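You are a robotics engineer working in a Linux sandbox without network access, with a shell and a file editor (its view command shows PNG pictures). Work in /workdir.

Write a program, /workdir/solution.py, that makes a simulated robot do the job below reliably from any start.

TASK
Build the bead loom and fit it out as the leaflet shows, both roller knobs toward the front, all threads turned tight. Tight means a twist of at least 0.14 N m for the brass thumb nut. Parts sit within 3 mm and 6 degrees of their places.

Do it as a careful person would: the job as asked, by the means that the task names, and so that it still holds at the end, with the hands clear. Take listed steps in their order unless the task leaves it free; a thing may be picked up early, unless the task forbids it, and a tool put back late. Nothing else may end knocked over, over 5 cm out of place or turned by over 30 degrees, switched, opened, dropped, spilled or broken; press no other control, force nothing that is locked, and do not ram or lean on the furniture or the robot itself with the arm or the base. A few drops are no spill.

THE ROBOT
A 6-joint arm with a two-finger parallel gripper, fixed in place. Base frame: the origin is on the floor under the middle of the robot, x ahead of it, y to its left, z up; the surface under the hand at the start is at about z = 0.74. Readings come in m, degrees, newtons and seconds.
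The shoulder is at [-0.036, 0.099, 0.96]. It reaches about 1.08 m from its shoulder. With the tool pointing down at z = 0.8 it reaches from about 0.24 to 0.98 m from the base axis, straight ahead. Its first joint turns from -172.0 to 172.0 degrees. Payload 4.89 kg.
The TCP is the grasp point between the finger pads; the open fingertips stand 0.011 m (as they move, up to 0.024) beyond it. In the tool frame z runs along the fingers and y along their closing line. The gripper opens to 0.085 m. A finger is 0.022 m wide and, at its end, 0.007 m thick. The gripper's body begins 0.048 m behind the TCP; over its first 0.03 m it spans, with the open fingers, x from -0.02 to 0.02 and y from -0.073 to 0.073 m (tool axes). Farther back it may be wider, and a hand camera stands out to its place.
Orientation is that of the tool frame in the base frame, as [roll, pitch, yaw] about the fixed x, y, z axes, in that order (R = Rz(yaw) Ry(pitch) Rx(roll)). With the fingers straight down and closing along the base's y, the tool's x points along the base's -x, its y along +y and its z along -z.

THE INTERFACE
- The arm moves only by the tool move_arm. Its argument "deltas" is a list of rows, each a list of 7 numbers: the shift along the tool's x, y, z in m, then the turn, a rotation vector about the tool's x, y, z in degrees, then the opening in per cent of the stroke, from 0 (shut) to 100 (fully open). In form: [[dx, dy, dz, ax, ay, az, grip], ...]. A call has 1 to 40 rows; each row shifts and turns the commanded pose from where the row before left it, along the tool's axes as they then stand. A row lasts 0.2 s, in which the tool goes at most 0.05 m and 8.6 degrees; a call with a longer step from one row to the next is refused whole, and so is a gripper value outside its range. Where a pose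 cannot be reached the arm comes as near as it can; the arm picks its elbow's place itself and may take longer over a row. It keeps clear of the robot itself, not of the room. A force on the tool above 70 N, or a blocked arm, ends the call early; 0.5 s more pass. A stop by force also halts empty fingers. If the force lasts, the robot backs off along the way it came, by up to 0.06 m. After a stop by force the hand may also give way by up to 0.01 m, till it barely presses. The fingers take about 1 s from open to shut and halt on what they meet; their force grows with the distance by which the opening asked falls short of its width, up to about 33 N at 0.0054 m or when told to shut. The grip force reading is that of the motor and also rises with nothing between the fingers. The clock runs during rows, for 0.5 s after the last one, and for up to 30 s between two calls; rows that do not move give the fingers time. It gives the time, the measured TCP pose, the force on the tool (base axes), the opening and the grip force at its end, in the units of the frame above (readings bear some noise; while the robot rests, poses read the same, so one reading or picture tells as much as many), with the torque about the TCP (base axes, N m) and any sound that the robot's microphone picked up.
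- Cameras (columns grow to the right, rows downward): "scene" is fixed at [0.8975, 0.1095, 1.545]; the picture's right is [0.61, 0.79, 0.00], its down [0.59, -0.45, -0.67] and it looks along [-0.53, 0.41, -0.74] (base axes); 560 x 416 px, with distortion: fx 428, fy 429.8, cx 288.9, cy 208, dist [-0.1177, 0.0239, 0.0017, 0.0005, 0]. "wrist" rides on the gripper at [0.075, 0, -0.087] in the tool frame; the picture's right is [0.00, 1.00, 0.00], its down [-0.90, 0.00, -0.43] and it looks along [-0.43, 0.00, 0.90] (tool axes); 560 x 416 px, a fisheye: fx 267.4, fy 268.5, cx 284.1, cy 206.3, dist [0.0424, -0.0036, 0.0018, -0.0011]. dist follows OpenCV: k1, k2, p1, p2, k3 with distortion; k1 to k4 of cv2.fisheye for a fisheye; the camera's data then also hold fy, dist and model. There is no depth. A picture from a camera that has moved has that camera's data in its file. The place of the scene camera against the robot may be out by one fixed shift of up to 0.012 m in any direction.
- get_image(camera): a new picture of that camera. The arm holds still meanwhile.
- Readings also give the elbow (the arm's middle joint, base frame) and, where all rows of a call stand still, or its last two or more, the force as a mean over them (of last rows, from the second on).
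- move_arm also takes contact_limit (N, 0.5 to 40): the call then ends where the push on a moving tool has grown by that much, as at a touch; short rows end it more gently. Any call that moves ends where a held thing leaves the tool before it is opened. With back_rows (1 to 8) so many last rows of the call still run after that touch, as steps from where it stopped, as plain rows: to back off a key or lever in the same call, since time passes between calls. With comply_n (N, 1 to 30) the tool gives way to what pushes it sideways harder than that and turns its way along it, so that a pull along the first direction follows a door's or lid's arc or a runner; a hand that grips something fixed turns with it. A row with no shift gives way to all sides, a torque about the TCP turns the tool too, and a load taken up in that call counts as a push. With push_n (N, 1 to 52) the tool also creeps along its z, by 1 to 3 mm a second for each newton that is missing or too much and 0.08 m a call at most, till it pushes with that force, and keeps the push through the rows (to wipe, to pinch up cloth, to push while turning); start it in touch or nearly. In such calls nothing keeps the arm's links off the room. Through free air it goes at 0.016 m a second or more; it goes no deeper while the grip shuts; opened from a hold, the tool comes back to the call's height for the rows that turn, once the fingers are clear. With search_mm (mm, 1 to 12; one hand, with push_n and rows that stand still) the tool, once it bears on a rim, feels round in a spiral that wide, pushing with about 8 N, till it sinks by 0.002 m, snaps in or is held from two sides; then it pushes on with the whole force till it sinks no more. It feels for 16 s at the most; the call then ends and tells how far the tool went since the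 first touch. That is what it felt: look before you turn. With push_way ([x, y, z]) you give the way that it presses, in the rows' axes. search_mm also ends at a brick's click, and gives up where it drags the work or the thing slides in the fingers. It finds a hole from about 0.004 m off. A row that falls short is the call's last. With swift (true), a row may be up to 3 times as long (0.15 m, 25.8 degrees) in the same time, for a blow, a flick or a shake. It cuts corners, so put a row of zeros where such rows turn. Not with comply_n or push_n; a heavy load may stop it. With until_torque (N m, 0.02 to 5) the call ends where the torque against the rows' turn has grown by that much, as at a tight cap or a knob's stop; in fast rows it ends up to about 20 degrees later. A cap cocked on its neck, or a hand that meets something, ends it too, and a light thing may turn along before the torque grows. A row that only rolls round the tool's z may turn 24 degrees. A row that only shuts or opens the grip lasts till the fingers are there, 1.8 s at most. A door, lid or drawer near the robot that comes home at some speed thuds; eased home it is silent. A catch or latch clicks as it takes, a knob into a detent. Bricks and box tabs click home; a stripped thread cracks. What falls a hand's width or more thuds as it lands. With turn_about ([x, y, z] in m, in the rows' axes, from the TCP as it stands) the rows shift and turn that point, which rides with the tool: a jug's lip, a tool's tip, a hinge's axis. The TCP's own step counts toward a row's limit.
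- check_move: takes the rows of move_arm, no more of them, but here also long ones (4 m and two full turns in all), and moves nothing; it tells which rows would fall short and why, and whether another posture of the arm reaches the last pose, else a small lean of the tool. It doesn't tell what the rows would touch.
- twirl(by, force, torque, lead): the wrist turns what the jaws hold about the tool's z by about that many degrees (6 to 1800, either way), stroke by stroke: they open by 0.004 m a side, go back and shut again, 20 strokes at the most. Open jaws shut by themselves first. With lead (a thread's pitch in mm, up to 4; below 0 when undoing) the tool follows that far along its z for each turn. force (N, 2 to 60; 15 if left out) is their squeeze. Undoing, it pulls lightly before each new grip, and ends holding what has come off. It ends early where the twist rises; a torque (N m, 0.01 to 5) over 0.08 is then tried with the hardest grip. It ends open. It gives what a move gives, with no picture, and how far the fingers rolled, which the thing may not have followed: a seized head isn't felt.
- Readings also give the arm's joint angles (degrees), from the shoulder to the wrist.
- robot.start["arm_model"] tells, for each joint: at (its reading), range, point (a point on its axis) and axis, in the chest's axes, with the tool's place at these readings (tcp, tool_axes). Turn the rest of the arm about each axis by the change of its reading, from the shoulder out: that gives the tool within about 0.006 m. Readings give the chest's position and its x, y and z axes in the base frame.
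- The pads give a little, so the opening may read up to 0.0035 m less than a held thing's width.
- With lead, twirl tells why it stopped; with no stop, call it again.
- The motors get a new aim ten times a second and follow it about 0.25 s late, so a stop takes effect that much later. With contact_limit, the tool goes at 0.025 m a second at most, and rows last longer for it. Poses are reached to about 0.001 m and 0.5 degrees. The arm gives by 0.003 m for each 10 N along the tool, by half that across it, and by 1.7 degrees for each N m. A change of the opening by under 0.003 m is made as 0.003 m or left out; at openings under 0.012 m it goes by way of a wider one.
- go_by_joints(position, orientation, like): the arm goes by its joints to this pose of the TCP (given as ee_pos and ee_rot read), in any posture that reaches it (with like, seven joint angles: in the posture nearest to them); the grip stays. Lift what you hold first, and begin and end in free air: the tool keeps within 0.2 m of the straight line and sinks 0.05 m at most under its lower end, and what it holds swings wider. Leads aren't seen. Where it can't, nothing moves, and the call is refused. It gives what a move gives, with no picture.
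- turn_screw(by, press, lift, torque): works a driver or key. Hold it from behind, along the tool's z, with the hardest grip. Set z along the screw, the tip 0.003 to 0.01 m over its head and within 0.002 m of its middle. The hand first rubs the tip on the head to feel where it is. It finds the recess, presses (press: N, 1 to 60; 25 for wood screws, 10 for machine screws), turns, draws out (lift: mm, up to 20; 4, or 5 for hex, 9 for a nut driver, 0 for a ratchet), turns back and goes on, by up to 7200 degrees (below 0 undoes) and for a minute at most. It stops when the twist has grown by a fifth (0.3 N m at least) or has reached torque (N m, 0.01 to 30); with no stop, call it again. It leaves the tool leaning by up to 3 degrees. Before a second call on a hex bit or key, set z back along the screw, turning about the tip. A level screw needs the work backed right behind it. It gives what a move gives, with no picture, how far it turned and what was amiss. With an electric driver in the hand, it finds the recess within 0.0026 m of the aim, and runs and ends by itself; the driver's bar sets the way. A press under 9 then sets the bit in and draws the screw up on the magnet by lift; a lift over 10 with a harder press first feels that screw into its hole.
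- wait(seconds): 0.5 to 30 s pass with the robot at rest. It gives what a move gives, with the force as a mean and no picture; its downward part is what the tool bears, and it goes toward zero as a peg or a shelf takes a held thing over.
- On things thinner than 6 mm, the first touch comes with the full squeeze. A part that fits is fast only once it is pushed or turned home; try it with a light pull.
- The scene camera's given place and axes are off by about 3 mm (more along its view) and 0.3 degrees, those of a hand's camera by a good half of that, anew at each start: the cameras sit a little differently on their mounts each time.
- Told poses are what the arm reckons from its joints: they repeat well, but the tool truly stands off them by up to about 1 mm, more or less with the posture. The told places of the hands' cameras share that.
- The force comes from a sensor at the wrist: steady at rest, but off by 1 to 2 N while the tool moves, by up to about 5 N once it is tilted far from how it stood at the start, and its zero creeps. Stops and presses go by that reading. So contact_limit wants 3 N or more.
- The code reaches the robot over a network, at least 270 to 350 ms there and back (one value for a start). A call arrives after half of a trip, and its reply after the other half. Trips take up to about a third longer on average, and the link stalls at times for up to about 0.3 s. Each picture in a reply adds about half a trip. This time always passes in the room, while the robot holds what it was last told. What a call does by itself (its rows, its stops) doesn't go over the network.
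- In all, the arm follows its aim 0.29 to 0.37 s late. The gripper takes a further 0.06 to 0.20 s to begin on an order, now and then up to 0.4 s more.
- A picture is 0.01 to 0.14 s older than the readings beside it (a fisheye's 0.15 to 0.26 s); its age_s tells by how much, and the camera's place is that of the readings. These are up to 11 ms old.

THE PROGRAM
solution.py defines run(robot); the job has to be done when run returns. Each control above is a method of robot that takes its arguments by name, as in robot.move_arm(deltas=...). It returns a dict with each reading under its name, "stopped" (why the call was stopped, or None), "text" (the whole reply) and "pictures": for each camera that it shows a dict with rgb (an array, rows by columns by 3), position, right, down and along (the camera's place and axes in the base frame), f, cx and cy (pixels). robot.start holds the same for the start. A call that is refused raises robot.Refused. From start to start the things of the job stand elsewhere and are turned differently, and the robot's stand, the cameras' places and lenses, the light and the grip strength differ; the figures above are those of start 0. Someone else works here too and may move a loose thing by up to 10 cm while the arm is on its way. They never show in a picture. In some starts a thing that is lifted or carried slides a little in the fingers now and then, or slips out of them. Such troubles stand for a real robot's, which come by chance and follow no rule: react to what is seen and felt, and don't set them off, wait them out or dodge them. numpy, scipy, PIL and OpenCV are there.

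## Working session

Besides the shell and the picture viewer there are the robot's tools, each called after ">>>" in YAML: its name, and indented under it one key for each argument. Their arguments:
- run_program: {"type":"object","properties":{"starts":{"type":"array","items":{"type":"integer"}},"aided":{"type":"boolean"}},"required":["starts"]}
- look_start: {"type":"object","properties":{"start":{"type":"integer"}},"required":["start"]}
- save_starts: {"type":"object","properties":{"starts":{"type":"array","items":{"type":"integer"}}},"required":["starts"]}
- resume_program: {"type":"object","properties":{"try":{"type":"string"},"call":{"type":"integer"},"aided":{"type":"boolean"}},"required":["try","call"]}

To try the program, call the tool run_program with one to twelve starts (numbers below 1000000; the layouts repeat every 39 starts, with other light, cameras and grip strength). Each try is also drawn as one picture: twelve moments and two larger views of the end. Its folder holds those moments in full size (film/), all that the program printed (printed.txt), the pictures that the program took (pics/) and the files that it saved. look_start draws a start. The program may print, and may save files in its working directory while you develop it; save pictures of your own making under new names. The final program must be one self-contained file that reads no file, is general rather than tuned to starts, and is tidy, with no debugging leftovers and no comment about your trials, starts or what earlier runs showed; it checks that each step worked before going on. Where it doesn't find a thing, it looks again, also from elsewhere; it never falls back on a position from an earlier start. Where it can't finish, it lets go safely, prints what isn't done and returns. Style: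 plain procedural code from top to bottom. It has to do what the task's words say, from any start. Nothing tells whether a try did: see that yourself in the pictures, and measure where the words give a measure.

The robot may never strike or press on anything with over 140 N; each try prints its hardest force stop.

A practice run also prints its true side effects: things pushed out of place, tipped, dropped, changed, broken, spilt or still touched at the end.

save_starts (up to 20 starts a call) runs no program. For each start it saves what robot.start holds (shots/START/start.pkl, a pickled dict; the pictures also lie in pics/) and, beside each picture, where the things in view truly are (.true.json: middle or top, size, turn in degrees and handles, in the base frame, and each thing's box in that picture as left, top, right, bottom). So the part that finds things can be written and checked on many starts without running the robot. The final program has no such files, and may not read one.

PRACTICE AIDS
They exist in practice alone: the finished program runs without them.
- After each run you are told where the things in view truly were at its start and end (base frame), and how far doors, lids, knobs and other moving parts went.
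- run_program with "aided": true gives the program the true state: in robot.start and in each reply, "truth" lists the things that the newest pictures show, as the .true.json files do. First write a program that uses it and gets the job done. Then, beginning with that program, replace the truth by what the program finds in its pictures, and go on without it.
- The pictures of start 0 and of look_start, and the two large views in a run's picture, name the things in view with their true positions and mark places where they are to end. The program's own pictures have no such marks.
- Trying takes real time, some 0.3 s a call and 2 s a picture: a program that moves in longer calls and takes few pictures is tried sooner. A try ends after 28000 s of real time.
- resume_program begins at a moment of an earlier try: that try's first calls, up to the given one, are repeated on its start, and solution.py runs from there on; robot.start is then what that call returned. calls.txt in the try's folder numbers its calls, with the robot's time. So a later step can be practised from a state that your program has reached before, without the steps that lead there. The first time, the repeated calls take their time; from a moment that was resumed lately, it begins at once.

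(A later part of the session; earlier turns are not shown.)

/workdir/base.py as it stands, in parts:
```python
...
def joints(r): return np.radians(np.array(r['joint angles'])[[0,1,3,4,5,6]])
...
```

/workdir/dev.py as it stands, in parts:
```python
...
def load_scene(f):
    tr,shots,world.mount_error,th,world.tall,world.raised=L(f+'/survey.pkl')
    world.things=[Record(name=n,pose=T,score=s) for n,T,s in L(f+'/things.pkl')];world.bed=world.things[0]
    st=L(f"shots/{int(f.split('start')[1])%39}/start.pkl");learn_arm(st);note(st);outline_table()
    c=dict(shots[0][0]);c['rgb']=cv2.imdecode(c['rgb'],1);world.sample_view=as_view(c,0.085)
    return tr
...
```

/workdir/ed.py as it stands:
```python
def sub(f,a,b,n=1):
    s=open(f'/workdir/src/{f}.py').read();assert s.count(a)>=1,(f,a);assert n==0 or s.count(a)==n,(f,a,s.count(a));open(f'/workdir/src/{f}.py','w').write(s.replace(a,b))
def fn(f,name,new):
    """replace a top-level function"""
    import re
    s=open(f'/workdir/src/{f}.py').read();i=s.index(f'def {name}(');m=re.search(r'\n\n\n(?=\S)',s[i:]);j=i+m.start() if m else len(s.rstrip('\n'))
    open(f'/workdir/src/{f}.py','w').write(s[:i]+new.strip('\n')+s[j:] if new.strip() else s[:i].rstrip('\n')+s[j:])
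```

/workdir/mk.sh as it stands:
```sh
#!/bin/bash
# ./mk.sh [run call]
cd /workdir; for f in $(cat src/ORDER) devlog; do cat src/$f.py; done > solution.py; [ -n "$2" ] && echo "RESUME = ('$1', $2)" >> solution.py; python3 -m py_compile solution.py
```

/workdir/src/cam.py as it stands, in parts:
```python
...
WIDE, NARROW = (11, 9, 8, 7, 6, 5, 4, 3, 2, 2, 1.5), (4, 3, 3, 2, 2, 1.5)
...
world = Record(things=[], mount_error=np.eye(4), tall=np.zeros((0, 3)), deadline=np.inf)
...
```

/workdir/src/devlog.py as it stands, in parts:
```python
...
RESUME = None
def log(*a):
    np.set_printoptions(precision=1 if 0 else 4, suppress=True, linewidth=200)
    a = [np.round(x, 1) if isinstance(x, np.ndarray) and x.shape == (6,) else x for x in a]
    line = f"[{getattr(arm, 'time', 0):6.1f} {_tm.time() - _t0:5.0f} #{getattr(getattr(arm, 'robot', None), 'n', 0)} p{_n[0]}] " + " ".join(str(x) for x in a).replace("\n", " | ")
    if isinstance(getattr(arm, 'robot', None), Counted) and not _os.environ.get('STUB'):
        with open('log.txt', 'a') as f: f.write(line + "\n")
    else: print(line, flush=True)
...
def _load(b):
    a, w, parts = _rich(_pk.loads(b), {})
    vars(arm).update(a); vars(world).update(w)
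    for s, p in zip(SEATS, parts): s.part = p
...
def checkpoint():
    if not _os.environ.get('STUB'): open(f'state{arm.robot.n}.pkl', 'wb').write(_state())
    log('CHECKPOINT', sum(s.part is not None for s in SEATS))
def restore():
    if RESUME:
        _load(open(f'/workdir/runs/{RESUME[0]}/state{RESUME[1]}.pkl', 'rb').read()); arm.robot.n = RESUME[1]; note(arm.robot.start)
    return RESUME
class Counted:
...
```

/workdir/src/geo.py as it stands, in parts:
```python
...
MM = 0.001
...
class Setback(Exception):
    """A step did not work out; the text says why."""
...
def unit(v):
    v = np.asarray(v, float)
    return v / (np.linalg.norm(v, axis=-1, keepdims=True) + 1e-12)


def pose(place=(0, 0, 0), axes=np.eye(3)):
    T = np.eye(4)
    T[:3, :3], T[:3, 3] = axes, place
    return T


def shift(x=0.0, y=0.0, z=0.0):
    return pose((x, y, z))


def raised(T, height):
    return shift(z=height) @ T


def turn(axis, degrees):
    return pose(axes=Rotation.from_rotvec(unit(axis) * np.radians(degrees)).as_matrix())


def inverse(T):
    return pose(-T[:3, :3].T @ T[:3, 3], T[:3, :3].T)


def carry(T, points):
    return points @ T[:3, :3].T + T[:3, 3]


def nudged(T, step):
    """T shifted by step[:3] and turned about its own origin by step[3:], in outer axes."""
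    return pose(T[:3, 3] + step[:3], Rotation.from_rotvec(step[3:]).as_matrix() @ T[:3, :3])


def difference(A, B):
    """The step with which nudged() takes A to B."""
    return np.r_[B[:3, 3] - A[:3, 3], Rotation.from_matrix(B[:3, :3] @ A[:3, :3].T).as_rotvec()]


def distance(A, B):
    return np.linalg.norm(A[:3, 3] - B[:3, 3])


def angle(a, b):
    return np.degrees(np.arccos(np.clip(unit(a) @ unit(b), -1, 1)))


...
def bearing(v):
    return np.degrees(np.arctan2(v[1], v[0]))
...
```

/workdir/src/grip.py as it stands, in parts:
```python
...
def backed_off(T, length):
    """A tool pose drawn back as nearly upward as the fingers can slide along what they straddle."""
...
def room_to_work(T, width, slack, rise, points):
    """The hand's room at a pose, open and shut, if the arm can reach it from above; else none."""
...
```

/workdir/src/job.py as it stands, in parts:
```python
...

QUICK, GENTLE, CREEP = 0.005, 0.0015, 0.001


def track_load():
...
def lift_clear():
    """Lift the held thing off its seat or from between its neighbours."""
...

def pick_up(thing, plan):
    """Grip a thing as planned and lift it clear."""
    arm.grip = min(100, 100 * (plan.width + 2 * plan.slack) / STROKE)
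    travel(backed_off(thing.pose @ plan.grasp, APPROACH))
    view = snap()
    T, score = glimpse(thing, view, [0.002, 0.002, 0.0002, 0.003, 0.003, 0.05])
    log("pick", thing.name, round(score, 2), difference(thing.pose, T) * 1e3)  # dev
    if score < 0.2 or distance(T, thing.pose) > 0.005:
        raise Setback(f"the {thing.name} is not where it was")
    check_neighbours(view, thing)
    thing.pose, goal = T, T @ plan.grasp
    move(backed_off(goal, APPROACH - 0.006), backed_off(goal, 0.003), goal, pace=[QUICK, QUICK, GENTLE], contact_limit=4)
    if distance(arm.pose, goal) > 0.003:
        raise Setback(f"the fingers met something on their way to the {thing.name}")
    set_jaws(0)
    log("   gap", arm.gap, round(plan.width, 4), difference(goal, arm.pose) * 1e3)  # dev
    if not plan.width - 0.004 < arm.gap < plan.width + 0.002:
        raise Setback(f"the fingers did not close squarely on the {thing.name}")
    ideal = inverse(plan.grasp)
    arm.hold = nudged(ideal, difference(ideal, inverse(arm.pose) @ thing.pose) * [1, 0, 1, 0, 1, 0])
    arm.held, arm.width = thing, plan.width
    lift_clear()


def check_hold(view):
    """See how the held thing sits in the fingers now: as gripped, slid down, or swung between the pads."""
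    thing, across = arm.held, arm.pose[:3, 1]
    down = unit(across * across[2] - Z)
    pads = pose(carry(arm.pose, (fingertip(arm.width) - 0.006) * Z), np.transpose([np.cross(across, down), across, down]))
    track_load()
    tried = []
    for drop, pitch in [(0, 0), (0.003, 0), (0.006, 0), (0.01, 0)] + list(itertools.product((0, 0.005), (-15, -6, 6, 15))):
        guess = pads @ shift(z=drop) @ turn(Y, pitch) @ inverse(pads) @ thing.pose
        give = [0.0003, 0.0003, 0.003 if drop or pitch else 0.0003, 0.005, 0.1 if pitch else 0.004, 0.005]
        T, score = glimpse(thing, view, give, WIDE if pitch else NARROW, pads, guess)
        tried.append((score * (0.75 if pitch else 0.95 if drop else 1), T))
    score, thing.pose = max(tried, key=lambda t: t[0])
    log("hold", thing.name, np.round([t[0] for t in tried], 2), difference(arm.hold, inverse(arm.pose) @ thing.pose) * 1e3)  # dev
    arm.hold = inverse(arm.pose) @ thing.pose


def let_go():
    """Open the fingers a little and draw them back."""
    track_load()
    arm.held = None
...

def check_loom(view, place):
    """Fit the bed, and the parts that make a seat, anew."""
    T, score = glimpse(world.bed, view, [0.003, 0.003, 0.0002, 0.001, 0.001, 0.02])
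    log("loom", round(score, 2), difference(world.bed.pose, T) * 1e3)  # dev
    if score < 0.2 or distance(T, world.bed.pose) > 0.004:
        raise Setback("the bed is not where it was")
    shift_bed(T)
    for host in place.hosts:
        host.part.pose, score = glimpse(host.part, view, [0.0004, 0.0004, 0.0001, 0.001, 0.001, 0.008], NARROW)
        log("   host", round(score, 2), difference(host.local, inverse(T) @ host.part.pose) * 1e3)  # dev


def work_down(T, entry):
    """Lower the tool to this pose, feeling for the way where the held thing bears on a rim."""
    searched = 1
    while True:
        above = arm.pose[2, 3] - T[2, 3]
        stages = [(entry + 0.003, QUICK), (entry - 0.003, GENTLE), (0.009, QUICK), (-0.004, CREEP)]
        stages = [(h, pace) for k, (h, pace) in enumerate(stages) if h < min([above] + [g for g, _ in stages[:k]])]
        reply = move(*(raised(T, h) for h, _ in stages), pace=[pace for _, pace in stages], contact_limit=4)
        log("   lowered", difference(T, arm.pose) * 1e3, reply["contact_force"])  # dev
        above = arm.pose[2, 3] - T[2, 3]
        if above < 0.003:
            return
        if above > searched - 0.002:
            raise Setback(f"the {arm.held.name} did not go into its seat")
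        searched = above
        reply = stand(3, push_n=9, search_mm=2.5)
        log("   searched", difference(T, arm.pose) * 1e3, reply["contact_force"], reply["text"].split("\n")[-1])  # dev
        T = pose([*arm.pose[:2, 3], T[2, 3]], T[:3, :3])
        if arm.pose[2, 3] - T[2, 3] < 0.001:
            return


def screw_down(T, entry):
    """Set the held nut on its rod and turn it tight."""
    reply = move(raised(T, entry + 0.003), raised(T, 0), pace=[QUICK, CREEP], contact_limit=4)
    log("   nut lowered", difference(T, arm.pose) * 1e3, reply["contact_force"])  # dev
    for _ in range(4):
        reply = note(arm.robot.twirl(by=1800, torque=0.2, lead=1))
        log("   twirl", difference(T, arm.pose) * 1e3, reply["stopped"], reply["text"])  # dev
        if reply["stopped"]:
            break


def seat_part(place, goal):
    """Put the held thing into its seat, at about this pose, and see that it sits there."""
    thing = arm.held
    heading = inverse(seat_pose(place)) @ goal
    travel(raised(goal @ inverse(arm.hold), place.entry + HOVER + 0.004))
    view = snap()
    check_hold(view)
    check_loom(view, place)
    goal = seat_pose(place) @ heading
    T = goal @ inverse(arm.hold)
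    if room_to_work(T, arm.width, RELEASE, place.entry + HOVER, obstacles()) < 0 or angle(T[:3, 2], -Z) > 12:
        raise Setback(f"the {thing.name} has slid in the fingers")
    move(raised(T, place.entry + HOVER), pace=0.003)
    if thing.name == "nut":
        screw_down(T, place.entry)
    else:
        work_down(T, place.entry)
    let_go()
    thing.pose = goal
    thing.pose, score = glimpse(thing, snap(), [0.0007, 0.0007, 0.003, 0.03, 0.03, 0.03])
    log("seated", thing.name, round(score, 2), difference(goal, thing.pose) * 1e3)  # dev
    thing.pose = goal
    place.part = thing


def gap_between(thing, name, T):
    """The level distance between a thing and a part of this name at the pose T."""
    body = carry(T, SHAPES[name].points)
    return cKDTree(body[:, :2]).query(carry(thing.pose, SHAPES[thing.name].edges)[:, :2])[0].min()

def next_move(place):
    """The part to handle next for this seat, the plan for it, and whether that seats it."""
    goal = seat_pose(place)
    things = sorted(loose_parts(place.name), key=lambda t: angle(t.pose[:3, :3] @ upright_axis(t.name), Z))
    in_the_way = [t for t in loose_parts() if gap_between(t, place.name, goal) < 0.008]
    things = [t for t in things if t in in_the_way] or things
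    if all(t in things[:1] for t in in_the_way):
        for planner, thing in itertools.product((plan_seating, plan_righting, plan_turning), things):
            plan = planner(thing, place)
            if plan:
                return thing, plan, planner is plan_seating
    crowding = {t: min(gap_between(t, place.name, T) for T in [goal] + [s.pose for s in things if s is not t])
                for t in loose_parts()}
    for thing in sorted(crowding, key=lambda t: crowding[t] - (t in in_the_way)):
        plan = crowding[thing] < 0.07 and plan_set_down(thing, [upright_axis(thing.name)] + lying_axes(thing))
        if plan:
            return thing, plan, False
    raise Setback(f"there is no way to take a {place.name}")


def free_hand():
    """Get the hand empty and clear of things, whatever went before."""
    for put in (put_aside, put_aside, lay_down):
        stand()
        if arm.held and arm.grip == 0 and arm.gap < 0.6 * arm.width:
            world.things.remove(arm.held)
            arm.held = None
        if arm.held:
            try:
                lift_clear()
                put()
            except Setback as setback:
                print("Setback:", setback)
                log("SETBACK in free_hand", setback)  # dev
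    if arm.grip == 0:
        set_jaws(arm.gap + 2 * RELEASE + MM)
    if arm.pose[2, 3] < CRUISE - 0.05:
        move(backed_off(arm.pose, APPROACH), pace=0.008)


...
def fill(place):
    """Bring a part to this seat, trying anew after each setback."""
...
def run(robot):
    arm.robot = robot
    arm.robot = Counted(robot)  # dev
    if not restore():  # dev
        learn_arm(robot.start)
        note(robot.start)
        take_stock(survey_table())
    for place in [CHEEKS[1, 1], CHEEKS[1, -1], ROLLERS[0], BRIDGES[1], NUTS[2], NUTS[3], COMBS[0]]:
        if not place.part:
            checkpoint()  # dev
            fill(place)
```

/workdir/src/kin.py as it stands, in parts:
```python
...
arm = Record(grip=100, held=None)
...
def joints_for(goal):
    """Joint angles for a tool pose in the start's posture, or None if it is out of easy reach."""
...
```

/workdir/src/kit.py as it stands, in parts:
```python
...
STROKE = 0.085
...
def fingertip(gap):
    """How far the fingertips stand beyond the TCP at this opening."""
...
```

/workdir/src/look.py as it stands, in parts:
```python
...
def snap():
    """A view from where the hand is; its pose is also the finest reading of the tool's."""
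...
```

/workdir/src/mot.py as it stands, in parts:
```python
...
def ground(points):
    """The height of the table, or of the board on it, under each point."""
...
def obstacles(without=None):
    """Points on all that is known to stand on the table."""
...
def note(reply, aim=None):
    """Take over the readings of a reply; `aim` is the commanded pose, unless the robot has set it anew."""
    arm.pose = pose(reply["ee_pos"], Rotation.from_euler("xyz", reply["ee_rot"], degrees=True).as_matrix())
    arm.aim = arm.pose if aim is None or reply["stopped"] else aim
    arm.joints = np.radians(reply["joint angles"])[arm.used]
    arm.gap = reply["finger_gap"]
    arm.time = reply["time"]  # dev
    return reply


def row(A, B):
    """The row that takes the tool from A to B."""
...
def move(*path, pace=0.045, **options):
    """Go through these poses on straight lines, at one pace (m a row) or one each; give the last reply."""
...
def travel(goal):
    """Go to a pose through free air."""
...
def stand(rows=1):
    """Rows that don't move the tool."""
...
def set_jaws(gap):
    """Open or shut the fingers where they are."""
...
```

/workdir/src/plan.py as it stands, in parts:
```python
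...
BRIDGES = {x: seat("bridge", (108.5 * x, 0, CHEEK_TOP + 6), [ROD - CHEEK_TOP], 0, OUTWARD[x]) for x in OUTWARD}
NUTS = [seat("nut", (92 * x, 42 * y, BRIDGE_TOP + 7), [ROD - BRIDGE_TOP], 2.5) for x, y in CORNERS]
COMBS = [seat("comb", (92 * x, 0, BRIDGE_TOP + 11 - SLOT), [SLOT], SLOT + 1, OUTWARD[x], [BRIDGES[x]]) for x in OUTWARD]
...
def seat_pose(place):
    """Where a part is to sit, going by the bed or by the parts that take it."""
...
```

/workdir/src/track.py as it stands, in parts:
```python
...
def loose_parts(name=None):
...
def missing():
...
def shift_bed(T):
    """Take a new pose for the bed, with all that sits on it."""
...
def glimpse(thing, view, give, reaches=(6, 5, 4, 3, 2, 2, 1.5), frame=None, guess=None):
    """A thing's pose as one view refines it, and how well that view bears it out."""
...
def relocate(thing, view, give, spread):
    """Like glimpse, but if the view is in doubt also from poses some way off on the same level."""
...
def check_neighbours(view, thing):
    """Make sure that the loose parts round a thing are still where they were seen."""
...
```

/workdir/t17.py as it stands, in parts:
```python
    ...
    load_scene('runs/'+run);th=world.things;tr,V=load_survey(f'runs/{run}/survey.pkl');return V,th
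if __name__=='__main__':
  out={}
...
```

View /workdir/start0/pics/000_scene.png

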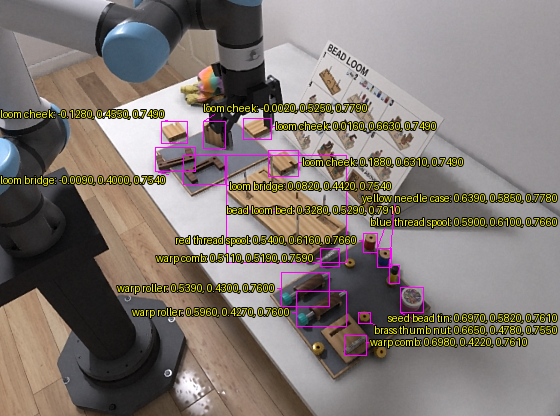

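```bash
cd /workdir; cat > p4.py <<'EOF'
from ed import *
fn('job','pick_up','''
def pick_up(thing, plan):
    """Grip a thing as planned and lift it clear."""
    arm.grip = min(100, 100 * (plan.width + 2 * plan.slack) / STROKE)
    travel(backed_off(thing.pose @ plan.grasp, APPROACH))
    view = snap()
    T, score = relocate(thing, view, [0.002, 0.002, 0.0002, 0.003, 0.003, 0.05], 0.005)
    log("pick", thing.name, round(score, 2), difference(thing.pose, T) * 1e3)  # dev
    if score < 0.25 or room_to_work(T @ plan.grasp, plan.width, plan.slack, APPROACH, obstacles(thing)) < 0:
        raise Setback(f"the {thing.name} is not where it was")
    check_neighbours(view, thing)
    thing.pose, goal = T, T @ plan.grasp
    move(backed_off(goal, APPROACH - 0.006), backed_off(goal, 0.003), goal, pace=[QUICK, QUICK, GENTLE], contact_limit=4)
    if distance(arm.pose, goal) > 0.003:
        raise Setback(f"the fingers met something on their way to the {thing.name}")
    set_jaws(0)
    log("   gap", arm.gap, round(plan.width, 4), difference(goal, arm.pose) * 1e3)  # dev
    if not plan.width - 0.004 < arm.gap < plan.width + 0.002:
        raise Setback(f"the fingers did not close squarely on the {thing.name}")
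    ideal = inverse(plan.grasp)
    arm.hold = nudged(ideal, difference(ideal, inverse(arm.pose) @ thing.pose) * [1, 0, 1, 0, 1, 0])
    arm.held, arm.width = thing, plan.width
    lift_clear()
''')
fn('job','check_hold','''
def check_hold(view):
    """See how the held thing sits in the fingers now: as gripped, slid along the pads, or swung between them."""
    thing, across = arm.held, arm.pose[:3, 1]
    down = unit(across * across[2] - Z)
    pads = pose(carry(arm.pose, (fingertip(arm.width) - 0.006) * Z), np.transpose([np.cross(across, down), across, down]))
    track_load()
    cases = [(1, 0, 0, 0)] + [(0.95, 0, drop, 0) for drop in (3, 6, 10)] + [(0.6, side, 0, 0) for side in (-4, 4)] \\
        + [(0.5, 0, drop, pitch) for drop in (0, 5) for pitch in (-15, -6, 6, 15)]
    tried = []
    for trust, side, drop, pitch in cases:
        guess = pads @ shift(side * MM, 0, drop * MM) @ turn(Y, pitch) @ inverse(pads) @ thing.pose
        give = [0.003 if side else 0.0003, 0.0003, 0.003 if trust < 1 else 0.0003, 0.005, 0.1 if pitch else 0.004, 0.005]
        T, score = glimpse(thing, view, give, WIDE if pitch else NARROW, pads, guess)
        tried.append((trust * score, score, T))
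    _, score, thing.pose = max(tried, key=lambda t: t[0])
    log("hold", thing.name, np.round([t[1] for t in tried], 2), difference(arm.hold, inverse(arm.pose) @ thing.pose) * 1e3)  # dev
    arm.hold = inverse(arm.pose) @ thing.pose
    return score
''')
fn('job','check_loom','''
def check_loom(view, hosts=()):
    """Fit the bed, and the parts that make a seat, anew."""
    T, score = relocate(world.bed, view, [0.003, 0.003, 0.0002, 0.001, 0.001, 0.02], 0.008)
    log("loom", round(score, 2), difference(world.bed.pose, T) * 1e3)  # dev
    if score < (0.4 if distance(T, world.bed.pose) > 0.002 else 0.25):
        raise Setback("the bed is not where it was")
    shift_bed(T)
    for host in hosts:
        host.part.pose, score = glimpse(host.part, view, [0.0004, 0.0004, 0.0001, 0.001, 0.001, 0.008], NARROW)
        log("   host", round(score, 2), difference(host.local, inverse(T) @ host.part.pose) * 1e3)  # dev
''')
fn('job','work_down','''
def lower(T, ledges, first=()):
    """Go by way of some poses down through T until the load bears, gently wherever it may catch."""
    height = (first[-1] if first else arm.pose)[2, 3] - T[2, 3]
    path, paces = list(first), [GENTLE] * len(first)
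    stages = [stage for h in ledges if h > 0.01 for stage in ((h + 0.003, QUICK), (h - 0.006, GENTLE))]
    for h, pace in stages + [(0.01, QUICK), (-0.006, CREEP)]:
        if h < height:
            height = h
            path, paces = path + [raised(T, h)], paces + [pace]
    reply = move(*path, pace=paces, contact_limit=4)
    log("   lowered", difference(T, arm.pose) * 1e3, reply["contact_force"])  # dev
    return arm.pose[2, 3] - T[2, 3]


def work_down(T, ledges, pivot):
    """Lower the tool to the pose T; where the load catches on a rim, lift it and try a little aside.

    pivot: the place of the upright axis about which the load may be turned. Gives whether it went home.
    """
    above, base, tries = lower(T, ledges), T, 0
    while above > SEATED and tries < PROBES:
        aside = 0.0004 * np.sqrt(tries) * turn(Z, 137.5 * tries)[:3, 0]
        twist = pose(pivot) @ turn(Z, (0, 1, -1)[tries % 3] * min(1.5, 0.2 * tries)) @ pose(-pivot)
        P = pose(aside) @ twist @ base
        before, above = above, lower(P, ledges, [raised(arm.aim, 0.0015), raised(P, above + 0.0015)])
        base, tries = (P, 0) if above < before - 0.004 else (base, tries + 1)
    return above <= SEATED
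''')
fn('job','screw_down','''
def screw_down(T, ledges):
    """Set the held nut on its rod and turn it tight."""
    lower(T, ledges)
    def tell(tag, reply):
        log(tag, difference(T, arm.pose) * 1e3, "j6", round(np.degrees(arm.joints[5])), reply["contact_force"], reply["torque"], arm.gap, reply["stopped"], reply.get("heard"))
    def roll(deg, **o):
        n = int(abs(deg) / 24.01) + 1
        return note(arm.robot.move_arm(deltas=[[0, 0, 0, 0, 0, deg / n, arm.grip]] * n, **o))
    checkpoint()
    tell("push", note(arm.robot.move_arm(deltas=[[0, 0, 0, 0, 0, 0, 0]] * 4, push_n=5)))
    while np.degrees(arm.joints[5]) < 110:
        tell("roll", roll(48, push_n=5))
    tell("pull", move(raised(arm.pose, 0.003), pace=CREEP, contact_limit=4))
    snap()
    raise SystemExit
''')
fn('job','seat_part','''
def seat_part(place, goal):
    """Put the held thing into its seat, at about this pose, and see that it sits there."""
    thing, hover = arm.held, place.ledges[0] + HOVER
    heading = inverse(seat_pose(place)) @ goal
    travel(raised(goal @ inverse(arm.hold), hover + 0.004))
    for _ in range(3):
        view = snap()
        sure = check_hold(view) > 0.25
        check_loom(view, place.hosts)
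        goal = seat_pose(place) @ heading
        T = goal @ inverse(arm.hold)
        if not sure or room_to_work(T, arm.width, RELEASE, hover, obstacles()) < 0 or angle(T[:3, 2], -Z) > 12:
            raise Setback(f"the {thing.name} has slid in the fingers")
        move(raised(T, hover), pace=0.003)
        if thing.name == "nut":
            screw_down(T, place.ledges)
        if work_down(T, place.ledges, carry(goal, CHEEK_BORE * (thing.name == "cheek"))):
            break
        move(raised(arm.aim, T[2, 3] + hover + 0.004 - arm.pose[2, 3]), pace=QUICK)
    else:
        raise Setback(f"the {thing.name} did not go into its seat")
    let_go()
    thing.pose, place.part = goal, thing
    view = snap()
    check_loom(view)
    T, score = glimpse(thing, view, [0.0007, 0.0007, 0.003, 0.03, 0.03, 0.03])
    log("seated", thing.name, round(score, 2), difference(thing.pose, T) * 1e3)  # dev
''')
sub('job','QUICK, GENTLE, CREEP = 0.005, 0.0015, 0.001\n','QUICK, GENTLE, CREEP = 0.005, 0.0015, 0.001\nSEATED, PROBES, THINKING = 0.0025, 12, 15\n')
sub('job','''            plan = planner(thing, place)
''','''            world.deadline = time.process_time() + THINKING
            plan = planner(thing, place)
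''')
sub('job','''        plan = crowding[thing] < 0.07''','''        world.deadline = time.process_time() + THINKING
        plan = crowding[thing] < 0.07''')
sub('devlog',"note(arm.robot.start)\n    return RESUME","arm.aim = getattr(arm, 'aim', arm.pose); world.deadline = np.inf; stand()\n    return RESUME")
EOF
python3 p4.py && ./mk.sh 014_start19 141 && python3 t15.py runs/011_start4 2>&1 | tail -25; sed -n 135,145p runs/014_start19/calls.txt
```

```text
runs/011_start4
   seating tin tilt 0 r 0.89 merit 3.48 w 0.0455 slack 0.007 lean 0 0 g [-0.      0.     17.9515] -> [0.418  0.4283 0.7671] 2.1
   turning cheek tilt 90 r 0.45 merit 4.74 w 0.057 slack 0.004 lean 0 0 g [-0.     10.7996 -8.    ] -> [0.3791 0.3076 0.7489] 1.2
   turning cheek tilt 85 r 0.52 merit 5.04 w 0.057 slack 0.007 lean 5 0 g [  0.     -10.7996   0.    ] -> [0.3791 0.3076 0.7489] 3.6
   seating bridge tilt 0 r 0.29 merit 2.67 w 0.0175 slack 0.007 lean 0 0 g [10.     42.25   21.5081] -> [0.3259 0.4908 0.8241] 0.3
   righting nut tilt 15 r 0.74 merit 3.35 w 0.022 slack 0.007 lean 15 0 g [ 4.      0.     18.3364] -> [0.4511 0.2836 0.7469] 2.0
   righting nut tilt 15 r 0.61 merit 3.35 w 0.022 slack 0.007 lean 15 0 g [ 4.      0.     17.8364] -> [0.4511 0.2836 0.7469] 2.2
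   righting nut tilt 17 r 0.87 merit 3.33 w 0.022 slack 0.007 lean 17 0 g [ 4.      0.     18.3364] -> [0.4511 0.2836 0.7469] 2.1
   seating nut tilt 0 r 0.8 merit 3.11 w 0.022 slack 0.007 lean 0 0 g [-0.     -0.     20.8364] -> [0.4977 0.3793 0.8371] 1.0
   turning comb tilt 90 r 0.84 merit 3.2 w 0.048 slack 0.007 lean 0 0 g [18.5426 -0.      8.    ] -> [0.4511 0.2836 0.743 ] 0.6
135 381.1 s move_arm
136 381.4 s get_image
137 383.3 s move_arm
138 388.9 s move_arm
139 390.4 s move_arm
140 392.7 s move_arm
141 393.1 s get_image
142 403.8 s move_arm
143 405.5 s move_arm
144 405.9 s get_image
145 409.4 s move_arm
```

>>> resume_program:
  try: "014_start19"
  call: 141

```text
start 19: the program ran to its end; ended at 432 s after 17 calls; force stops 0; side effects: bl nut2 is still touched; picture: runs/017_start19/film.png
truly, at the start (base frame, m): bead loom bed middle [0.665, 0.064, 0.791], turned -45.0 degrees; loom cheek middle [0.396, 0.359, 0.779], turned 36.0 degrees; loom cheek middle [0.451, 0.41, 0.779], turned 25.0 degrees; loom cheek middle [0.534, 0.211, 0.779], turned -86.0 degrees; loom cheek middle [0.342, 0.174, 0.779], turned -98.0 degrees; warp roller middle [0.761, -0.145, 0.76], turned -45.0 degrees; loom bridge middle [0.395, 0.254, 0.754], turned 132.0 degrees; warp comb middle [0.841, -0.226, 0.761], turned -45.0 degrees; warp roller middle [0.801, -0.185, 0.76], turned -45.0 degrees; loom bridge middle [0.441, 0.177, 0.754], turned -45.0 degrees; warp comb middle [0.924, -0.207, 0.759], turned 79.0 degrees; red thread spool middle [0.866, -0.025, 0.766], turned -45.0 degrees; blue thread spool middle [0.929, -0.057, 0.766], turned 52.0 degrees; yellow needle case middle [0.939, -0.098, 0.778], turned -45.0 degrees; seed bead tin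 middle [0.967, -0.156, 0.761], turned 1.0 degrees; brass thumb nut middle [0.783, -0.046, 0.751], turned 47.0 degrees
truly, at the end (base frame, m): bead loom bed middle [0.66, 0.063, 0.791], turned -45.0 degrees; loom cheek middle [0.396, 0.359, 0.779], turned 36.0 degrees; loom cheek middle [0.451, 0.41, 0.779], turned 25.0 degrees; loom cheek middle [0.707, -0.043, 0.786], turned -45.0 degrees; loom cheek middle [0.766, 0.017, 0.786], turned -44.0 degrees; warp roller middle [0.741, -0.027, 0.806], turned -45.0 degrees; loom bridge middle [0.737, -0.014, 0.824], turned -45.0 degrees; warp comb middle [0.841, -0.226, 0.761], turned -45.0 degrees; warp roller middle [0.801, -0.185, 0.76], turned -45.0 degrees; loom bridge middle [0.441, 0.177, 0.754], turned -45.0 degrees; warp comb middle [0.924, -0.207, 0.759], turned 79.0 degrees; red thread spool middle [0.866, -0.025, 0.766], turned -45.0 degrees; blue thread spool middle [0.929, -0.057, 0.766], turned 52.0 degrees; yellow needle case middle [0.939, -0.098, 0.778], turned -45.0 degrees; seed bead tin middle [0.967, -0.156, 0.761], turned 1.0 degrees; brass thumb nut middle [0.783, -0.046, 0.751], turned 47.0 degrees
```

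```bash
cd /workdir; cat runs/017_start19/log.txt; cat runs/017_start19/printed.txt | tail; ls runs/017_start19 runs/017_start19/pics | tail -20
```

```text
[ 394.5  1081 #142 p0] CHECKPOINT 4
[ 394.5  1082 #142 p0] PLAN True nut [ 0.8827 -0.178   0.7555] 3.09 0.022 [-0.     -0.     20.8364] lean 2 0 [0.7547 0.028  0.8372]
[ 405.5  1123 #145 p1] pick nut 0.64 [-0.  -0.  -0.   0.1  0.2  1.9]
[ 411.2  1148 #147 p1]    gap 0.0212 0.022 [-1.  -0.7  0.1  1.8  1.5 -1.7]
[ 417.5  1192 #150 p2] hold nut [0.57 0.56 0.07 0.27 0.2  0.21 0.57 0.56 0.56 0.57 0.23 0.24 0.56 0.55] [ 0.1  0.   0.1  0.1  0.2 -0. ]
[ 417.5  1192 #150 p2] loom 0.76 [-0.3 -0.1 -0.2  0.1  0.6 -1.1]
[ 423.2  1248 #152 p2]    lowered [ 0.5  0.4  6.3 -1.1  2.2 -1.7] [0.5, 1.0, 1.1]
[ 423.2  1248 #152 p2] CHECKPOINT 4
[ 425.1  1294 #153 p2] push [ 0.5  0.4  6.3 -1.1  2.2 -1.7] j6 -9 [-0.4, 1.1, 4.7] [-0.21, 0.09, 0.02] 0.0212 None None
[ 426.6  1337 #154 p2] roll [   0.7    0.8    6.2   -0.9    0.9 -841.2] j6 39 [-0.2, 0.8, 4.8] [-0.05, 0.05, 0.02] 0.0212 None None
[ 428.2  1379 #155 p2] roll [    1.1     0.8     6.2    -0.5     1.3 -1678.9] j6 87 [-0.9, 0.4, 4.7] [-0.04, -0.06, 0.02] 0.0212 None None
[ 429.7  1415 #156 p2] roll [    1.4     0.5     6.      4.5     3.  -2513.2] j6 135 [5.0, 1.0, 3.4] [-0.03, 0.15, 0.03] 0.0212 None None
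[ 431.6  1456 #157 p2] pull [    1.1     0.4     6.      2.3     2.3 -2515. ] j6 135 [1.8, 0.1, -0.2] [-0.04, 0.12, -0.01] 0.0212 stopped in row 4: the force on the tool changed by as much as was asked; the commanded pose now lies on the row's line, as far along as the tool got None
calls.txt
film
film.png
log.txt
pics
printed.txt
shots.pkl
solution.py
state142.pkl
state152.pkl

runs/017_start19/pics:
171_wrist.json
171_wrist.png
175_wrist.json
175_wrist.png
181_wrist.json
181_wrist.png
189_wrist.json
189_wrist.png
```

```bash
cd /workdir; cat > p5.py <<'EOF'
from ed import *
fn('job','screw_down','''
def roll(degrees, pace=24, **options):
    """Turn the tool about its own z, by so many degrees a row."""
    count = int(abs(degrees) / pace) + 1
    reply = arm.robot.move_arm(deltas=[[0.0] * 5 + [float(degrees / count), float(arm.grip)]] * count, **options)
    return note(reply)


def regrip(T, degrees):
    """Open the fingers, roll back on the tool pose T until the last joint reads so, and shut them."""
    back = degrees - np.degrees(arm.joints[5])
    count = int(abs(back) / 24) + 1
    arm.grip = 100 * (arm.width + 2 * RELEASE) / STROKE
    goal = T @ turn(Z, bearing(T[:3, :3].T @ arm.aim[:3, 0]))
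    rows = [row(goal, goal), row(arm.aim, goal)] + [row(goal, goal @ turn(Z, back / count))] * count
    rows = [[0.0 if abs(x) < 1e-9 else x for x in r] for r in rows]
    arm.grip = 0
    return note(arm.robot.move_arm(deltas=rows + [row(goal, goal)]), goal @ turn(Z, back))


def screw_down(place):
    """Turn a nut, which stands on its rod, down and tight."""
    T = pose(carry(seat_pose(place), (fingertip(arm.width) - 0.003) * Z), turn(Y, 180)[:3, :3])
    def tell(tag, reply):
        log(tag, difference(T, arm.pose)[:3] * 1e3, "j6", round(np.degrees(arm.joints[5]), 1), reply["contact_force"], reply["torque"], arm.gap, reply["stopped"], reply.get("heard"))
    total = 0
    for k in range(10):
        tell("regrip", regrip(T, -165))
        if place is NUTS[3] and total + 330 > world.total - 60:
            if world.total - 60 - total > 10:
                tell("roll", roll(world.total - 60 - total, push_n=5, until_torque=0.08))
            r = note(arm.robot.twirl(by=360, torque=0.2, lead=1))
            log("twirl", r["text"])
            arm.grip = 100 * arm.gap / STROKE
            break
        reply = roll(330, push_n=5, until_torque=0.08)
        tell("roll", reply)
        total += np.degrees(arm.joints[5]) + 165
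        if reply["stopped"]:
            world.total = total
            log("total", total)
            if np.degrees(arm.joints[5]) > 120:
                tell("regrip", regrip(T, 60))
            for _ in range(6):
                reply = roll(4, push_n=5)
                tell("more", reply)
                if abs(reply["torque"][2]) > 0.22:
                    break
            break
''')
sub('job','''        if thing.name == "nut":
            screw_down(T, place.ledges)
        if work_down(T, place.ledges, carry(goal, CHEEK_BORE * (thing.name == "cheek"))):''','''        if work_down(raised(T, 0.0063 * (thing.name == "nut")), place.ledges, carry(goal, CHEEK_BORE * (thing.name == "cheek"))):''')
sub('job','''    let_go()
    thing.pose, place.part = goal, thing''','''    if thing.name == "nut":
        screw_down(place)
    let_go()
    thing.pose, place.part = goal, thing''')
sub('job',"NUTS[3], COMBS[0]]","NUTS[3]]")
sub('plan',"[ROD - BRIDGE_TOP], 2.5)","[0.006], 2.5)")
EOF
python3 p5.py && ./mk.sh 014_start19 141
```

```text
(no output)
```

>>> resume_program:
  try: "014_start19"
  call: 141

```text
start 19: the program crashed; ended at 541 s after 58 calls; force stops 0; side effects: bl nut2 is still touched; picture: runs/018_start19/film.png
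truly, at the start (base frame, m): bead loom bed middle [0.665, 0.064, 0.791], turned -45.0 degrees; loom cheek middle [0.396, 0.359, 0.779], turned 36.0 degrees; loom cheek middle [0.451, 0.41, 0.779], turned 25.0 degrees; loom cheek middle [0.534, 0.211, 0.779], turned -86.0 degrees; loom cheek middle [0.342, 0.174, 0.779], turned -98.0 degrees; warp roller middle [0.761, -0.145, 0.76], turned -45.0 degrees; loom bridge middle [0.395, 0.254, 0.754], turned 132.0 degrees; warp comb middle [0.841, -0.226, 0.761], turned -45.0 degrees; warp roller middle [0.801, -0.185, 0.76], turned -45.0 degrees; loom bridge middle [0.441, 0.177, 0.754], turned -45.0 degrees; warp comb middle [0.924, -0.207, 0.759], turned 79.0 degrees; red thread spool middle [0.866, -0.025, 0.766], turned -45.0 degrees; blue thread spool middle [0.929, -0.057, 0.766], turned 52.0 degrees; yellow needle case middle [0.939, -0.098, 0.778], turned -45.0 degrees; seed bead tin middle [0.967, -0.156, 0.761], turned 1.0 degrees; brass thumb nut middle [0.783, -0.046, 0.751], turned 47.0 degrees
truly, at the end (base frame, m): bead loom bed middle [0.66, 0.063, 0.791], turned -45.0 degrees; loom cheek middle [0.396, 0.359, 0.779], turned 36.0 degrees; loom cheek middle [0.451, 0.41, 0.779], turned 25.0 degrees; loom cheek middle [0.707, -0.043, 0.786], turned -45.0 degrees; warp roller middle [0.741, -0.028, 0.806], turned -45.0 degrees; loom bridge middle [0.737, -0.014, 0.824], turned -45.0 degrees; warp comb middle [0.841, -0.226, 0.761], turned -45.0 degrees; warp roller middle [0.801, -0.185, 0.76], turned -45.0 degrees; loom bridge middle [0.441, 0.177, 0.754], turned -45.0 degrees; brass thumb nut middle [0.783, -0.046, 0.751], turned 47.0 degrees; brass thumb nut middle [0.54, 0.267, 0.78], turned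 122.0 degrees; brass thumb nut middle [0.828, -0.301, 0.755], turned -179.0 degrees; loom frame board middle [0.445, 0.255, 0.744], turned -45.0 degrees; bead loom leaflet middle [0.834, 0.289, 0.873], turned -48.0 degrees; yellow tie-dyed t-shirt middle [0.378, 0.549, 0.774], its own corners (two of the hem, then the upper outer ends) [[0.429, 0.612, 0.742], [0.387, 0.553, 0.741], [0.275, 0.584, 0.741], [0.47, 0.534, 0.741]], the middle of its top edge [0.299, 0.504, 0.748], 20% lying open
Setback: there is no free way for the arm
Setback: there is no free way for the arm
Setback: there is no free way for the arm
Traceback (most recent call last):
  File "solution.py", line 1870, in run
    fill(place)
    ~~~~^^^^^^^
  File "solution.py", line 1854, in fill
    raise Setback(f"the {place.name} could not be put in place")
<run_path>.Setback: the nut could not be put in place
```

```bash
cd /workdir; cat runs/018_start19/log.txt | cut -c1-700; cat runs/018_start19/printed.txt | tail
```

```text
[ 394.5     7 #142 p0] CHECKPOINT 4
[ 394.5     7 #142 p0] PLAN True nut [ 0.8827 -0.178   0.7555] 3.09 0.022 [-0.     -0.     20.8364] lean 2 0 [0.7547 0.028  0.8372]
[ 405.5    45 #145 p1] pick nut 0.66 [-0.1  0.1  0.   0.   0.3  1.6]
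[ 411.2    69 #147 p1]    gap 0.0212 0.022 [-1.2  0.1 -0.1  2.6  4.8 -8.3]
[ 413.3    83 #148 p1] SETBACK there is no free way for the arm
[ 422.7   133 #151 p1]    off aim [ 1.3  2.2  1.6  1.6  3.4 -3.5]
[ 424.0   143 #153 p2] hold nut [0.61 0.61 0.1  0.26 0.22 0.22 0.65 0.65 0.65 0.64 0.32 0.26 0.65 0.62] [ 0.1 -0.   0.1  0.1  0.9  0. ]
[ 428.2   166 #154 p2]    down [ 0.4 -0.5  0.7 -0.3  5.2 -3.5]
[ 441.7   212 #160 p2]    off aim [-0.2  0.9  1.9 -1.6 -2.9  3. ]
[ 463.7   290 #169 p6] PLAN True nut [0.5399 0.2672 0.755 ] 3.18 0.022 [ 0.     -0.     20.8364] lean 0 0 [0.7547 0.028  0.8372]
[ 476.9   334 #172 p7] pick nut 0.65 [0.1 0.2 0.  0.1 0.2 0. ]
[ 482.6   357 #174 p7]    gap 0.0216 0.022 [-0.   0.1 -0.8  5.5 -0.6 -0. ]
[ 484.6   372 #175 p7] SETBACK there is no free way for the arm
[ 490.8   408 #179 p8] hold nut [0.63 0.63 0.1  0.27 0.25 0.18 0.65 0.66 0.66 0.66 0.2  0.41 0.66 0.62] [ 0.1 -0.   0.1 -0.   0.6 -0. ]
[ 495.0   430 #180 p8]    down [-0.3 -0.3 -0.1 -0.  -1.8 -0. ]
[ 520.5   522 #193 p12] PLAN True nut [0.5399 0.2672 0.755 ] 3.18 0.022 [ 0.     -0.     20.8364] lean 0 0 [0.7547 0.028  0.8372]
[ 533.3   566 #196 p13] pick nut 0.64 [-0.  -0.1  0.   0.   0.2  0. ]
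[ 539.1   589 #198 p13]    gap 0.0216 0.022 [ 0.4  0.3  0.3  5.9 -2.2  5.2]
[ 541.2   604 #199 p13] SETBACK there is no free way for the arm
  File "<frozen runpy>", line 203, in _run_module_as_main
  File "<frozen runpy>", line 88, in _run_code
  File "solution.py", line 1870, in run
    fill(place)
    ~~~~^^^^^^^
  File "solution.py", line 1854, in fill
    raise Setback(f"the {place.name} could not be put in place")
<run_path>.Setback: the nut could not be put in place
```

```bash
cd /workdir; cat > p6.py <<'EOF'
from ed import *
sub('plan',"[0.006], 2.5)","[ROD - BRIDGE_TOP], 2.5)")
sub('job','''        if work_down(raised(T, 0.0063 * (thing.name == "nut")), place.ledges, carry''','''        if work_down(raised(T, thread), place.ledges - thread, carry''')
sub('job','''    heading = inverse(seat_pose(place)) @ goal
''','''    heading, thread = inverse(seat_pose(place)) @ goal, THREAD * (thing.name == "nut")
''')
sub('job','SEATED, PROBES, THINKING = 0.0025, 12, 15','SEATED, THREAD, PROBES, THINKING = 0.0025, 0.0063, 12, 15')
EOF
python3 p6.py; cat > stub.py <<'EOF'
"""logic run with ideal robot and ideal sight: python3 stub.py statefile [first seat] """
import os,sys; os.environ['STUB']='1'
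from dev import *
import dev
G=vars(dev)
class Fake:
    Refused=RuntimeError
    def __init__(s): s.T=arm.pose.copy(); s.j=np.degrees(arm.joints); s.gap=arm.gap; s.t=0; s.width=None; s.turned=0; s.calls=0
    def reply(s,stopped=None,tq=0):
        ja=np.zeros(7); ja[arm.used]=s.j
        return dict(ee_pos=s.T[:3,3].copy(),ee_rot=Rotation.from_matrix(s.T[:3,:3]).as_euler('xyz',degrees=True),stopped=stopped,finger_gap=s.gap,time=s.t,text='',contact_force=[0,0,0],torque=[0,0,tq],**{'joint angles':ja,'mean force':[0,0,0]})
    def move_arm(s,deltas,**o):
        assert 1<=len(deltas)<=40,len(deltas); s.t+=0.85; s.calls+=1
        for r in deltas:
            r=np.array(r,float); s.t+=0.2; assert 0<=r[6]<=100
            assert np.linalg.norm(r[:3])<=0.05 and (np.linalg.norm(r[3:6])<=8.6 or not r[:5].any() and abs(r[5])<=24),r
            s.T=s.T@nudged(np.eye(4),np.r_[r[:3],np.radians(r[3:6])]); s.gap=r[6]*STROKE/100 if r[6] or not s.width else s.width
            if not r[:5].any():
                s.j[5]+=r[5]; assert abs(s.j[5])<175,s.j
                if r[6]==0 and r[5]>0:
                    s.turned+=r[5]
                    if s.turned>2000 and 'until_torque' in o: return s.reply('torque',0.21)
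        j=joints_for(s.T)
        if j is None: print('   (no easy joints)',s.T[:3,3])
        else: s.j=np.degrees(j)
        return s.reply()
    def twirl(s,**k): s.t+=10; s.gap=s.width+0.008; return s.reply('tight',0.2)
    def wait(s,**k): return s.reply(None,0.21*(s.turned>2000))
def install():
    fake=arm.robot=Fake(); arm.aim=arm.pose; world.deadline=np.inf
    pick=G['pick_up']
    def pick_up(thing,plan): fake.width=plan.width; fake.turned=0; pick(thing,plan)
    def look_closely(thing): thing.studied=True
    def check_hold(view): track_load(); return 0.7
    def lower(T,ledges,first=()): move(T,pace=QUICK); return 0
    G.update(pick_up=pick_up,snap=lambda:world.sample_view,relocate=lambda t,*a,**k:(t.pose,.7),glimpse=lambda t,*a,**k:(t.pose,.7),check_hold=check_hold,
      check_neighbours=lambda *a:None,look_closely=look_closely,review=lambda *a,**k:None,review_loom=lambda *a:[],lower=lower,checkpoint=lambda:None,verify_seat=lambda *a:True)
    full=G['log']
    G['log']=lambda *a: full(*a) if os.environ.get('V') or a[0] in('PLAN','SETBACK','SETBACK in free_hand','SLOW') else None
    return fake
def load(f):
    if f.endswith('.pkl'): dev._load(open(f,'rb').read())
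    else:
        load_scene(f)
        for t in world.things: t.studied=t.doubted=False
    for t in loose_parts('nut'):
        if angle(t.pose[:3,2],Z)<25: t.pose=pose([*t.pose[:2,3],ground(t.pose[None,:3,3])[0]+0.0069])
if __name__=='__main__':
    load(sys.argv[1]); fake=install(); t0=time.process_time()
    order=eval(sys.argv[2]) if len(sys.argv)>2 else SEATS
    try:
        for place in order:
            if not place.part: fill(place)
        print('RESULT ok',sys.argv[1],round(fake.t),'s',fake.calls,'calls',round(time.process_time()-t0),'cpu')
    except Setback as e: print('RESULT FAIL',sys.argv[1],e,missing(),round(time.process_time()-t0),'cpu')
EOF
V=1 timeout 300 python3 stub.py runs/014_start19/state141.pkl 'NUTS[2:]' 2>&1 | cut -c1-220 | tail -50; ls runs/01[34]*/state*
```

```text
[ 392.7     0 #0 p0] PLAN True nut [ 0.8827 -0.178   0.7549] 3.09 0.022 [-0.     -0.     20.8364] lean 0 0 [0.7547 0.028  0.8372]
[   2.9     1 #0 p0] pick nut 0.7 [0. 0. 0. 0. 0. 0.]
[   7.0     1 #0 p0]    gap 0.022 0.022 [ 0.  0.  0. -0. -0. -0.]
[  11.8     1 #0 p0] loom 0.7 [0. 0. 0. 0. 0. 0.]
[  18.6     1 #0 p0] regrip [ 0. -0. -0.] j6 -165.0 [0, 0, 0] [0, 0, 0] 0.022 None None
[  22.2     1 #0 p0] roll [ 0. -0. -0.] j6 165.0 [0, 0, 0] [0, 0, 0] 0.022 None None
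[  26.5     1 #0 p0] regrip [ 0. -0. -0.] j6 -165.0 [0, 0, 0] [0, 0, 0] 0.022 None None
[  30.1     1 #0 p0] roll [ 0. -0. -0.] j6 165.0 [0, 0, 0] [0, 0, 0] 0.022 None None
[  34.4     1 #0 p0] regrip [ 0. -0. -0.] j6 -165.0 [0, 0, 0] [0, 0, 0] 0.022 None None
[  38.1     1 #0 p0] roll [ 0. -0. -0.] j6 165.0 [0, 0, 0] [0, 0, 0] 0.022 None None
[  42.3     1 #0 p0] regrip [ 0. -0. -0.] j6 -165.0 [0, 0, 0] [0, 0, 0] 0.022 None None
[  46.0     1 #0 p0] roll [ 0. -0. -0.] j6 165.0 [0, 0, 0] [0, 0, 0] 0.022 None None
[  50.2     1 #0 p0] regrip [ 0. -0. -0.] j6 -165.0 [0, 0, 0] [0, 0, 0] 0.022 None None
[  53.9     1 #0 p0] roll [ 0. -0. -0.] j6 165.0 [0, 0, 0] [0, 0, 0] 0.022 None None
[  58.1     1 #0 p0] regrip [ 0. -0. -0.] j6 -165.0 [0, 0, 0] [0, 0, 0] 0.022 None None
[  61.8     1 #0 p0] roll [ 0. -0. -0.] j6 165.0 [0, 0, 0] [0, 0, 0] 0.022 None None
[  66.0     1 #0 p0] regrip [ 0. -0. -0.] j6 -165.0 [0, 0, 0] [0, 0, 0] 0.022 None None
[  67.1     1 #0 p0] roll [ 0. -0. -0.] j6 -141.4 [0, 0, 0] [0, 0, 0.21] 0.022 torque None
[  67.1     1 #0 p0] total 2003.553344838774
[  68.1     1 #0 p0] more [ 0. -0. -0.] j6 -137.4 [0, 0, 0] [0, 0, 0] 0.022 None None
[  69.2     1 #0 p0] more [ 0. -0. -0.] j6 -133.4 [0, 0, 0] [0, 0, 0] 0.022 None None
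[  70.2     1 #0 p0] more [ 0. -0. -0.] j6 -129.4 [0, 0, 0] [0, 0, 0] 0.022 None None
[  71.3     1 #0 p0] more [ 0. -0. -0.] j6 -125.4 [0, 0, 0] [0, 0, 0] 0.022 None None
[  72.3     1 #0 p0] more [ 0. -0. -0.] j6 -121.4 [0, 0, 0] [0, 0, 0] 0.022 None None
[  73.4     1 #0 p0] more [ 0. -0. -0.] j6 -117.4 [0, 0, 0] [0, 0, 0] 0.022 None None
[  76.5     1 #0 p0] loom 0.7 [ 0.  0.  0.  0. -0.  0.]
[  76.5     1 #0 p0] seated nut 0.7 [ 0.  0.  0.  0. -0. -0.]
[  76.5     1 #0 p0] PLAN True nut [ 0.827  -0.3007  0.7549] 3.18 0.022 [-0.     -0.     20.8364] lean 0 0 [ 0.6954 -0.0315  0.8373]
[  86.8     1 #0 p0] pick nut 0.7 [0. 0. 0. 0. 0. 0.]
[  90.9     1 #0 p0]    gap 0.022 0.022 [ 0. -0.  0. -0.  0.  0.]
[  95.8     1 #0 p0] loom 0.7 [0. 0. 0. 0. 0. 0.]
[ 102.7     1 #0 p0] regrip [ 0. -0.  0.] j6 -165.0 [0, 0, 0] [0, 0, 0] 0.022 None None
[ 106.4     1 #0 p0] roll [ 0. -0.  0.] j6 165.0 [0, 0, 0] [0, 0, 0] 0.022 None None
[ 110.6     1 #0 p0] regrip [ 0. -0.  0.] j6 -165.0 [0, 0, 0] [0, 0, 0] 0.022 None None
[ 114.3     1 #0 p0] roll [ 0. -0.  0.] j6 165.0 [0, 0, 0] [0, 0, 0] 0.022 None None
[ 118.5     1 #0 p0] regrip [ 0. -0.  0.] j6 -165.0 [0, 0, 0] [0, 0, 0] 0.022 None None
[ 122.2     1 #0 p0] roll [ 0. -0.  0.] j6 165.0 [0, 0, 0] [0, 0, 0] 0.022 None None
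[ 126.4     1 #0 p0] regrip [ 0. -0.  0.] j6 -165.0 [0, 0, 0] [0, 0, 0] 0.022 None None
[ 130.1     1 #0 p0] roll [ 0. -0.  0.] j6 165.0 [0, 0, 0] [0, 0, 0] 0.022 None None
[ 134.3     1 #0 p0] regrip [ 0. -0.  0.] j6 -165.0 [0, 0, 0] [0, 0, 0] 0.022 None None
[ 138.0     1 #0 p0] roll [ 0. -0.  0.] j6 165.0 [0, 0, 0] [0, 0, 0] 0.022 None None
[ 142.2     1 #0 p0] regrip [ 0. -0.  0.] j6 -165.0 [0, 0, 0] [0, 0, 0] 0.022 None None
[ 145.6     1 #0 p0] roll [ 0. -0.  0.] j6 128.6 [0, 0, 0] [0, 0, 0] 0.022 None None
[ 155.6     1 #0 p0] twirl 
[ 158.7     1 #0 p0] loom 0.7 [0. 0. 0. 0. 0. 0.]
[ 158.7     1 #0 p0] seated nut 0.7 [ 0.  0.  0. -0.  0.  0.]
RESULT ok runs/014_start19/state141.pkl 159 s 51 calls 1 cpu
runs/013_start15/state52.pkl
runs/013_start15/state83.pkl
runs/013_start15/state95.pkl
runs/013_start27/state60.pkl
runs/013_start27/state72.pkl
runs/013_start27/state85.pkl
runs/014_start15/state129.pkl
runs/014_start15/state142.pkl
runs/014_start15/state189.pkl
runs/014_start15/state202.pkl
runs/014_start15/state57.pkl
runs/014_start15/state69.pkl
runs/014_start15/state82.pkl
runs/014_start19/state115.pkl
runs/014_start19/state129.pkl
runs/014_start19/state141.pkl
runs/014_start19/state155.pkl
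runs/014_start19/state168.pkl
runs/014_start19/state55.pkl
runs/014_start19/state69.pkl
runs/014_start27/state109.pkl
runs/014_start27/state122.pkl
runs/014_start27/state135.pkl
runs/014_start27/state59.pkl
runs/014_start27/state71.pkl
runs/014_start27/state84.pkl
runs/014_start27/state97.pkl
runs/014_start7/state59.pkl
```

```bash
cd /workdir; ./mk.sh 014_start19 141; mkdir -p so; (for f in runs/013_start15/state52.pkl runs/013_start27/state60.pkl runs/014_start19/state55.pkl runs/014_start7/state59.pkl runs/010_start14 runs/011_start4 runs/011_start8 runs/011_start21 runs/011_start24 runs/011_start37; do timeout 400 python3 stub.py $f > so/$(echo $f | cut -d/ -f2).txt 2>&1; done) > /dev/null 2>&1 &
```

```text
(no output)
```

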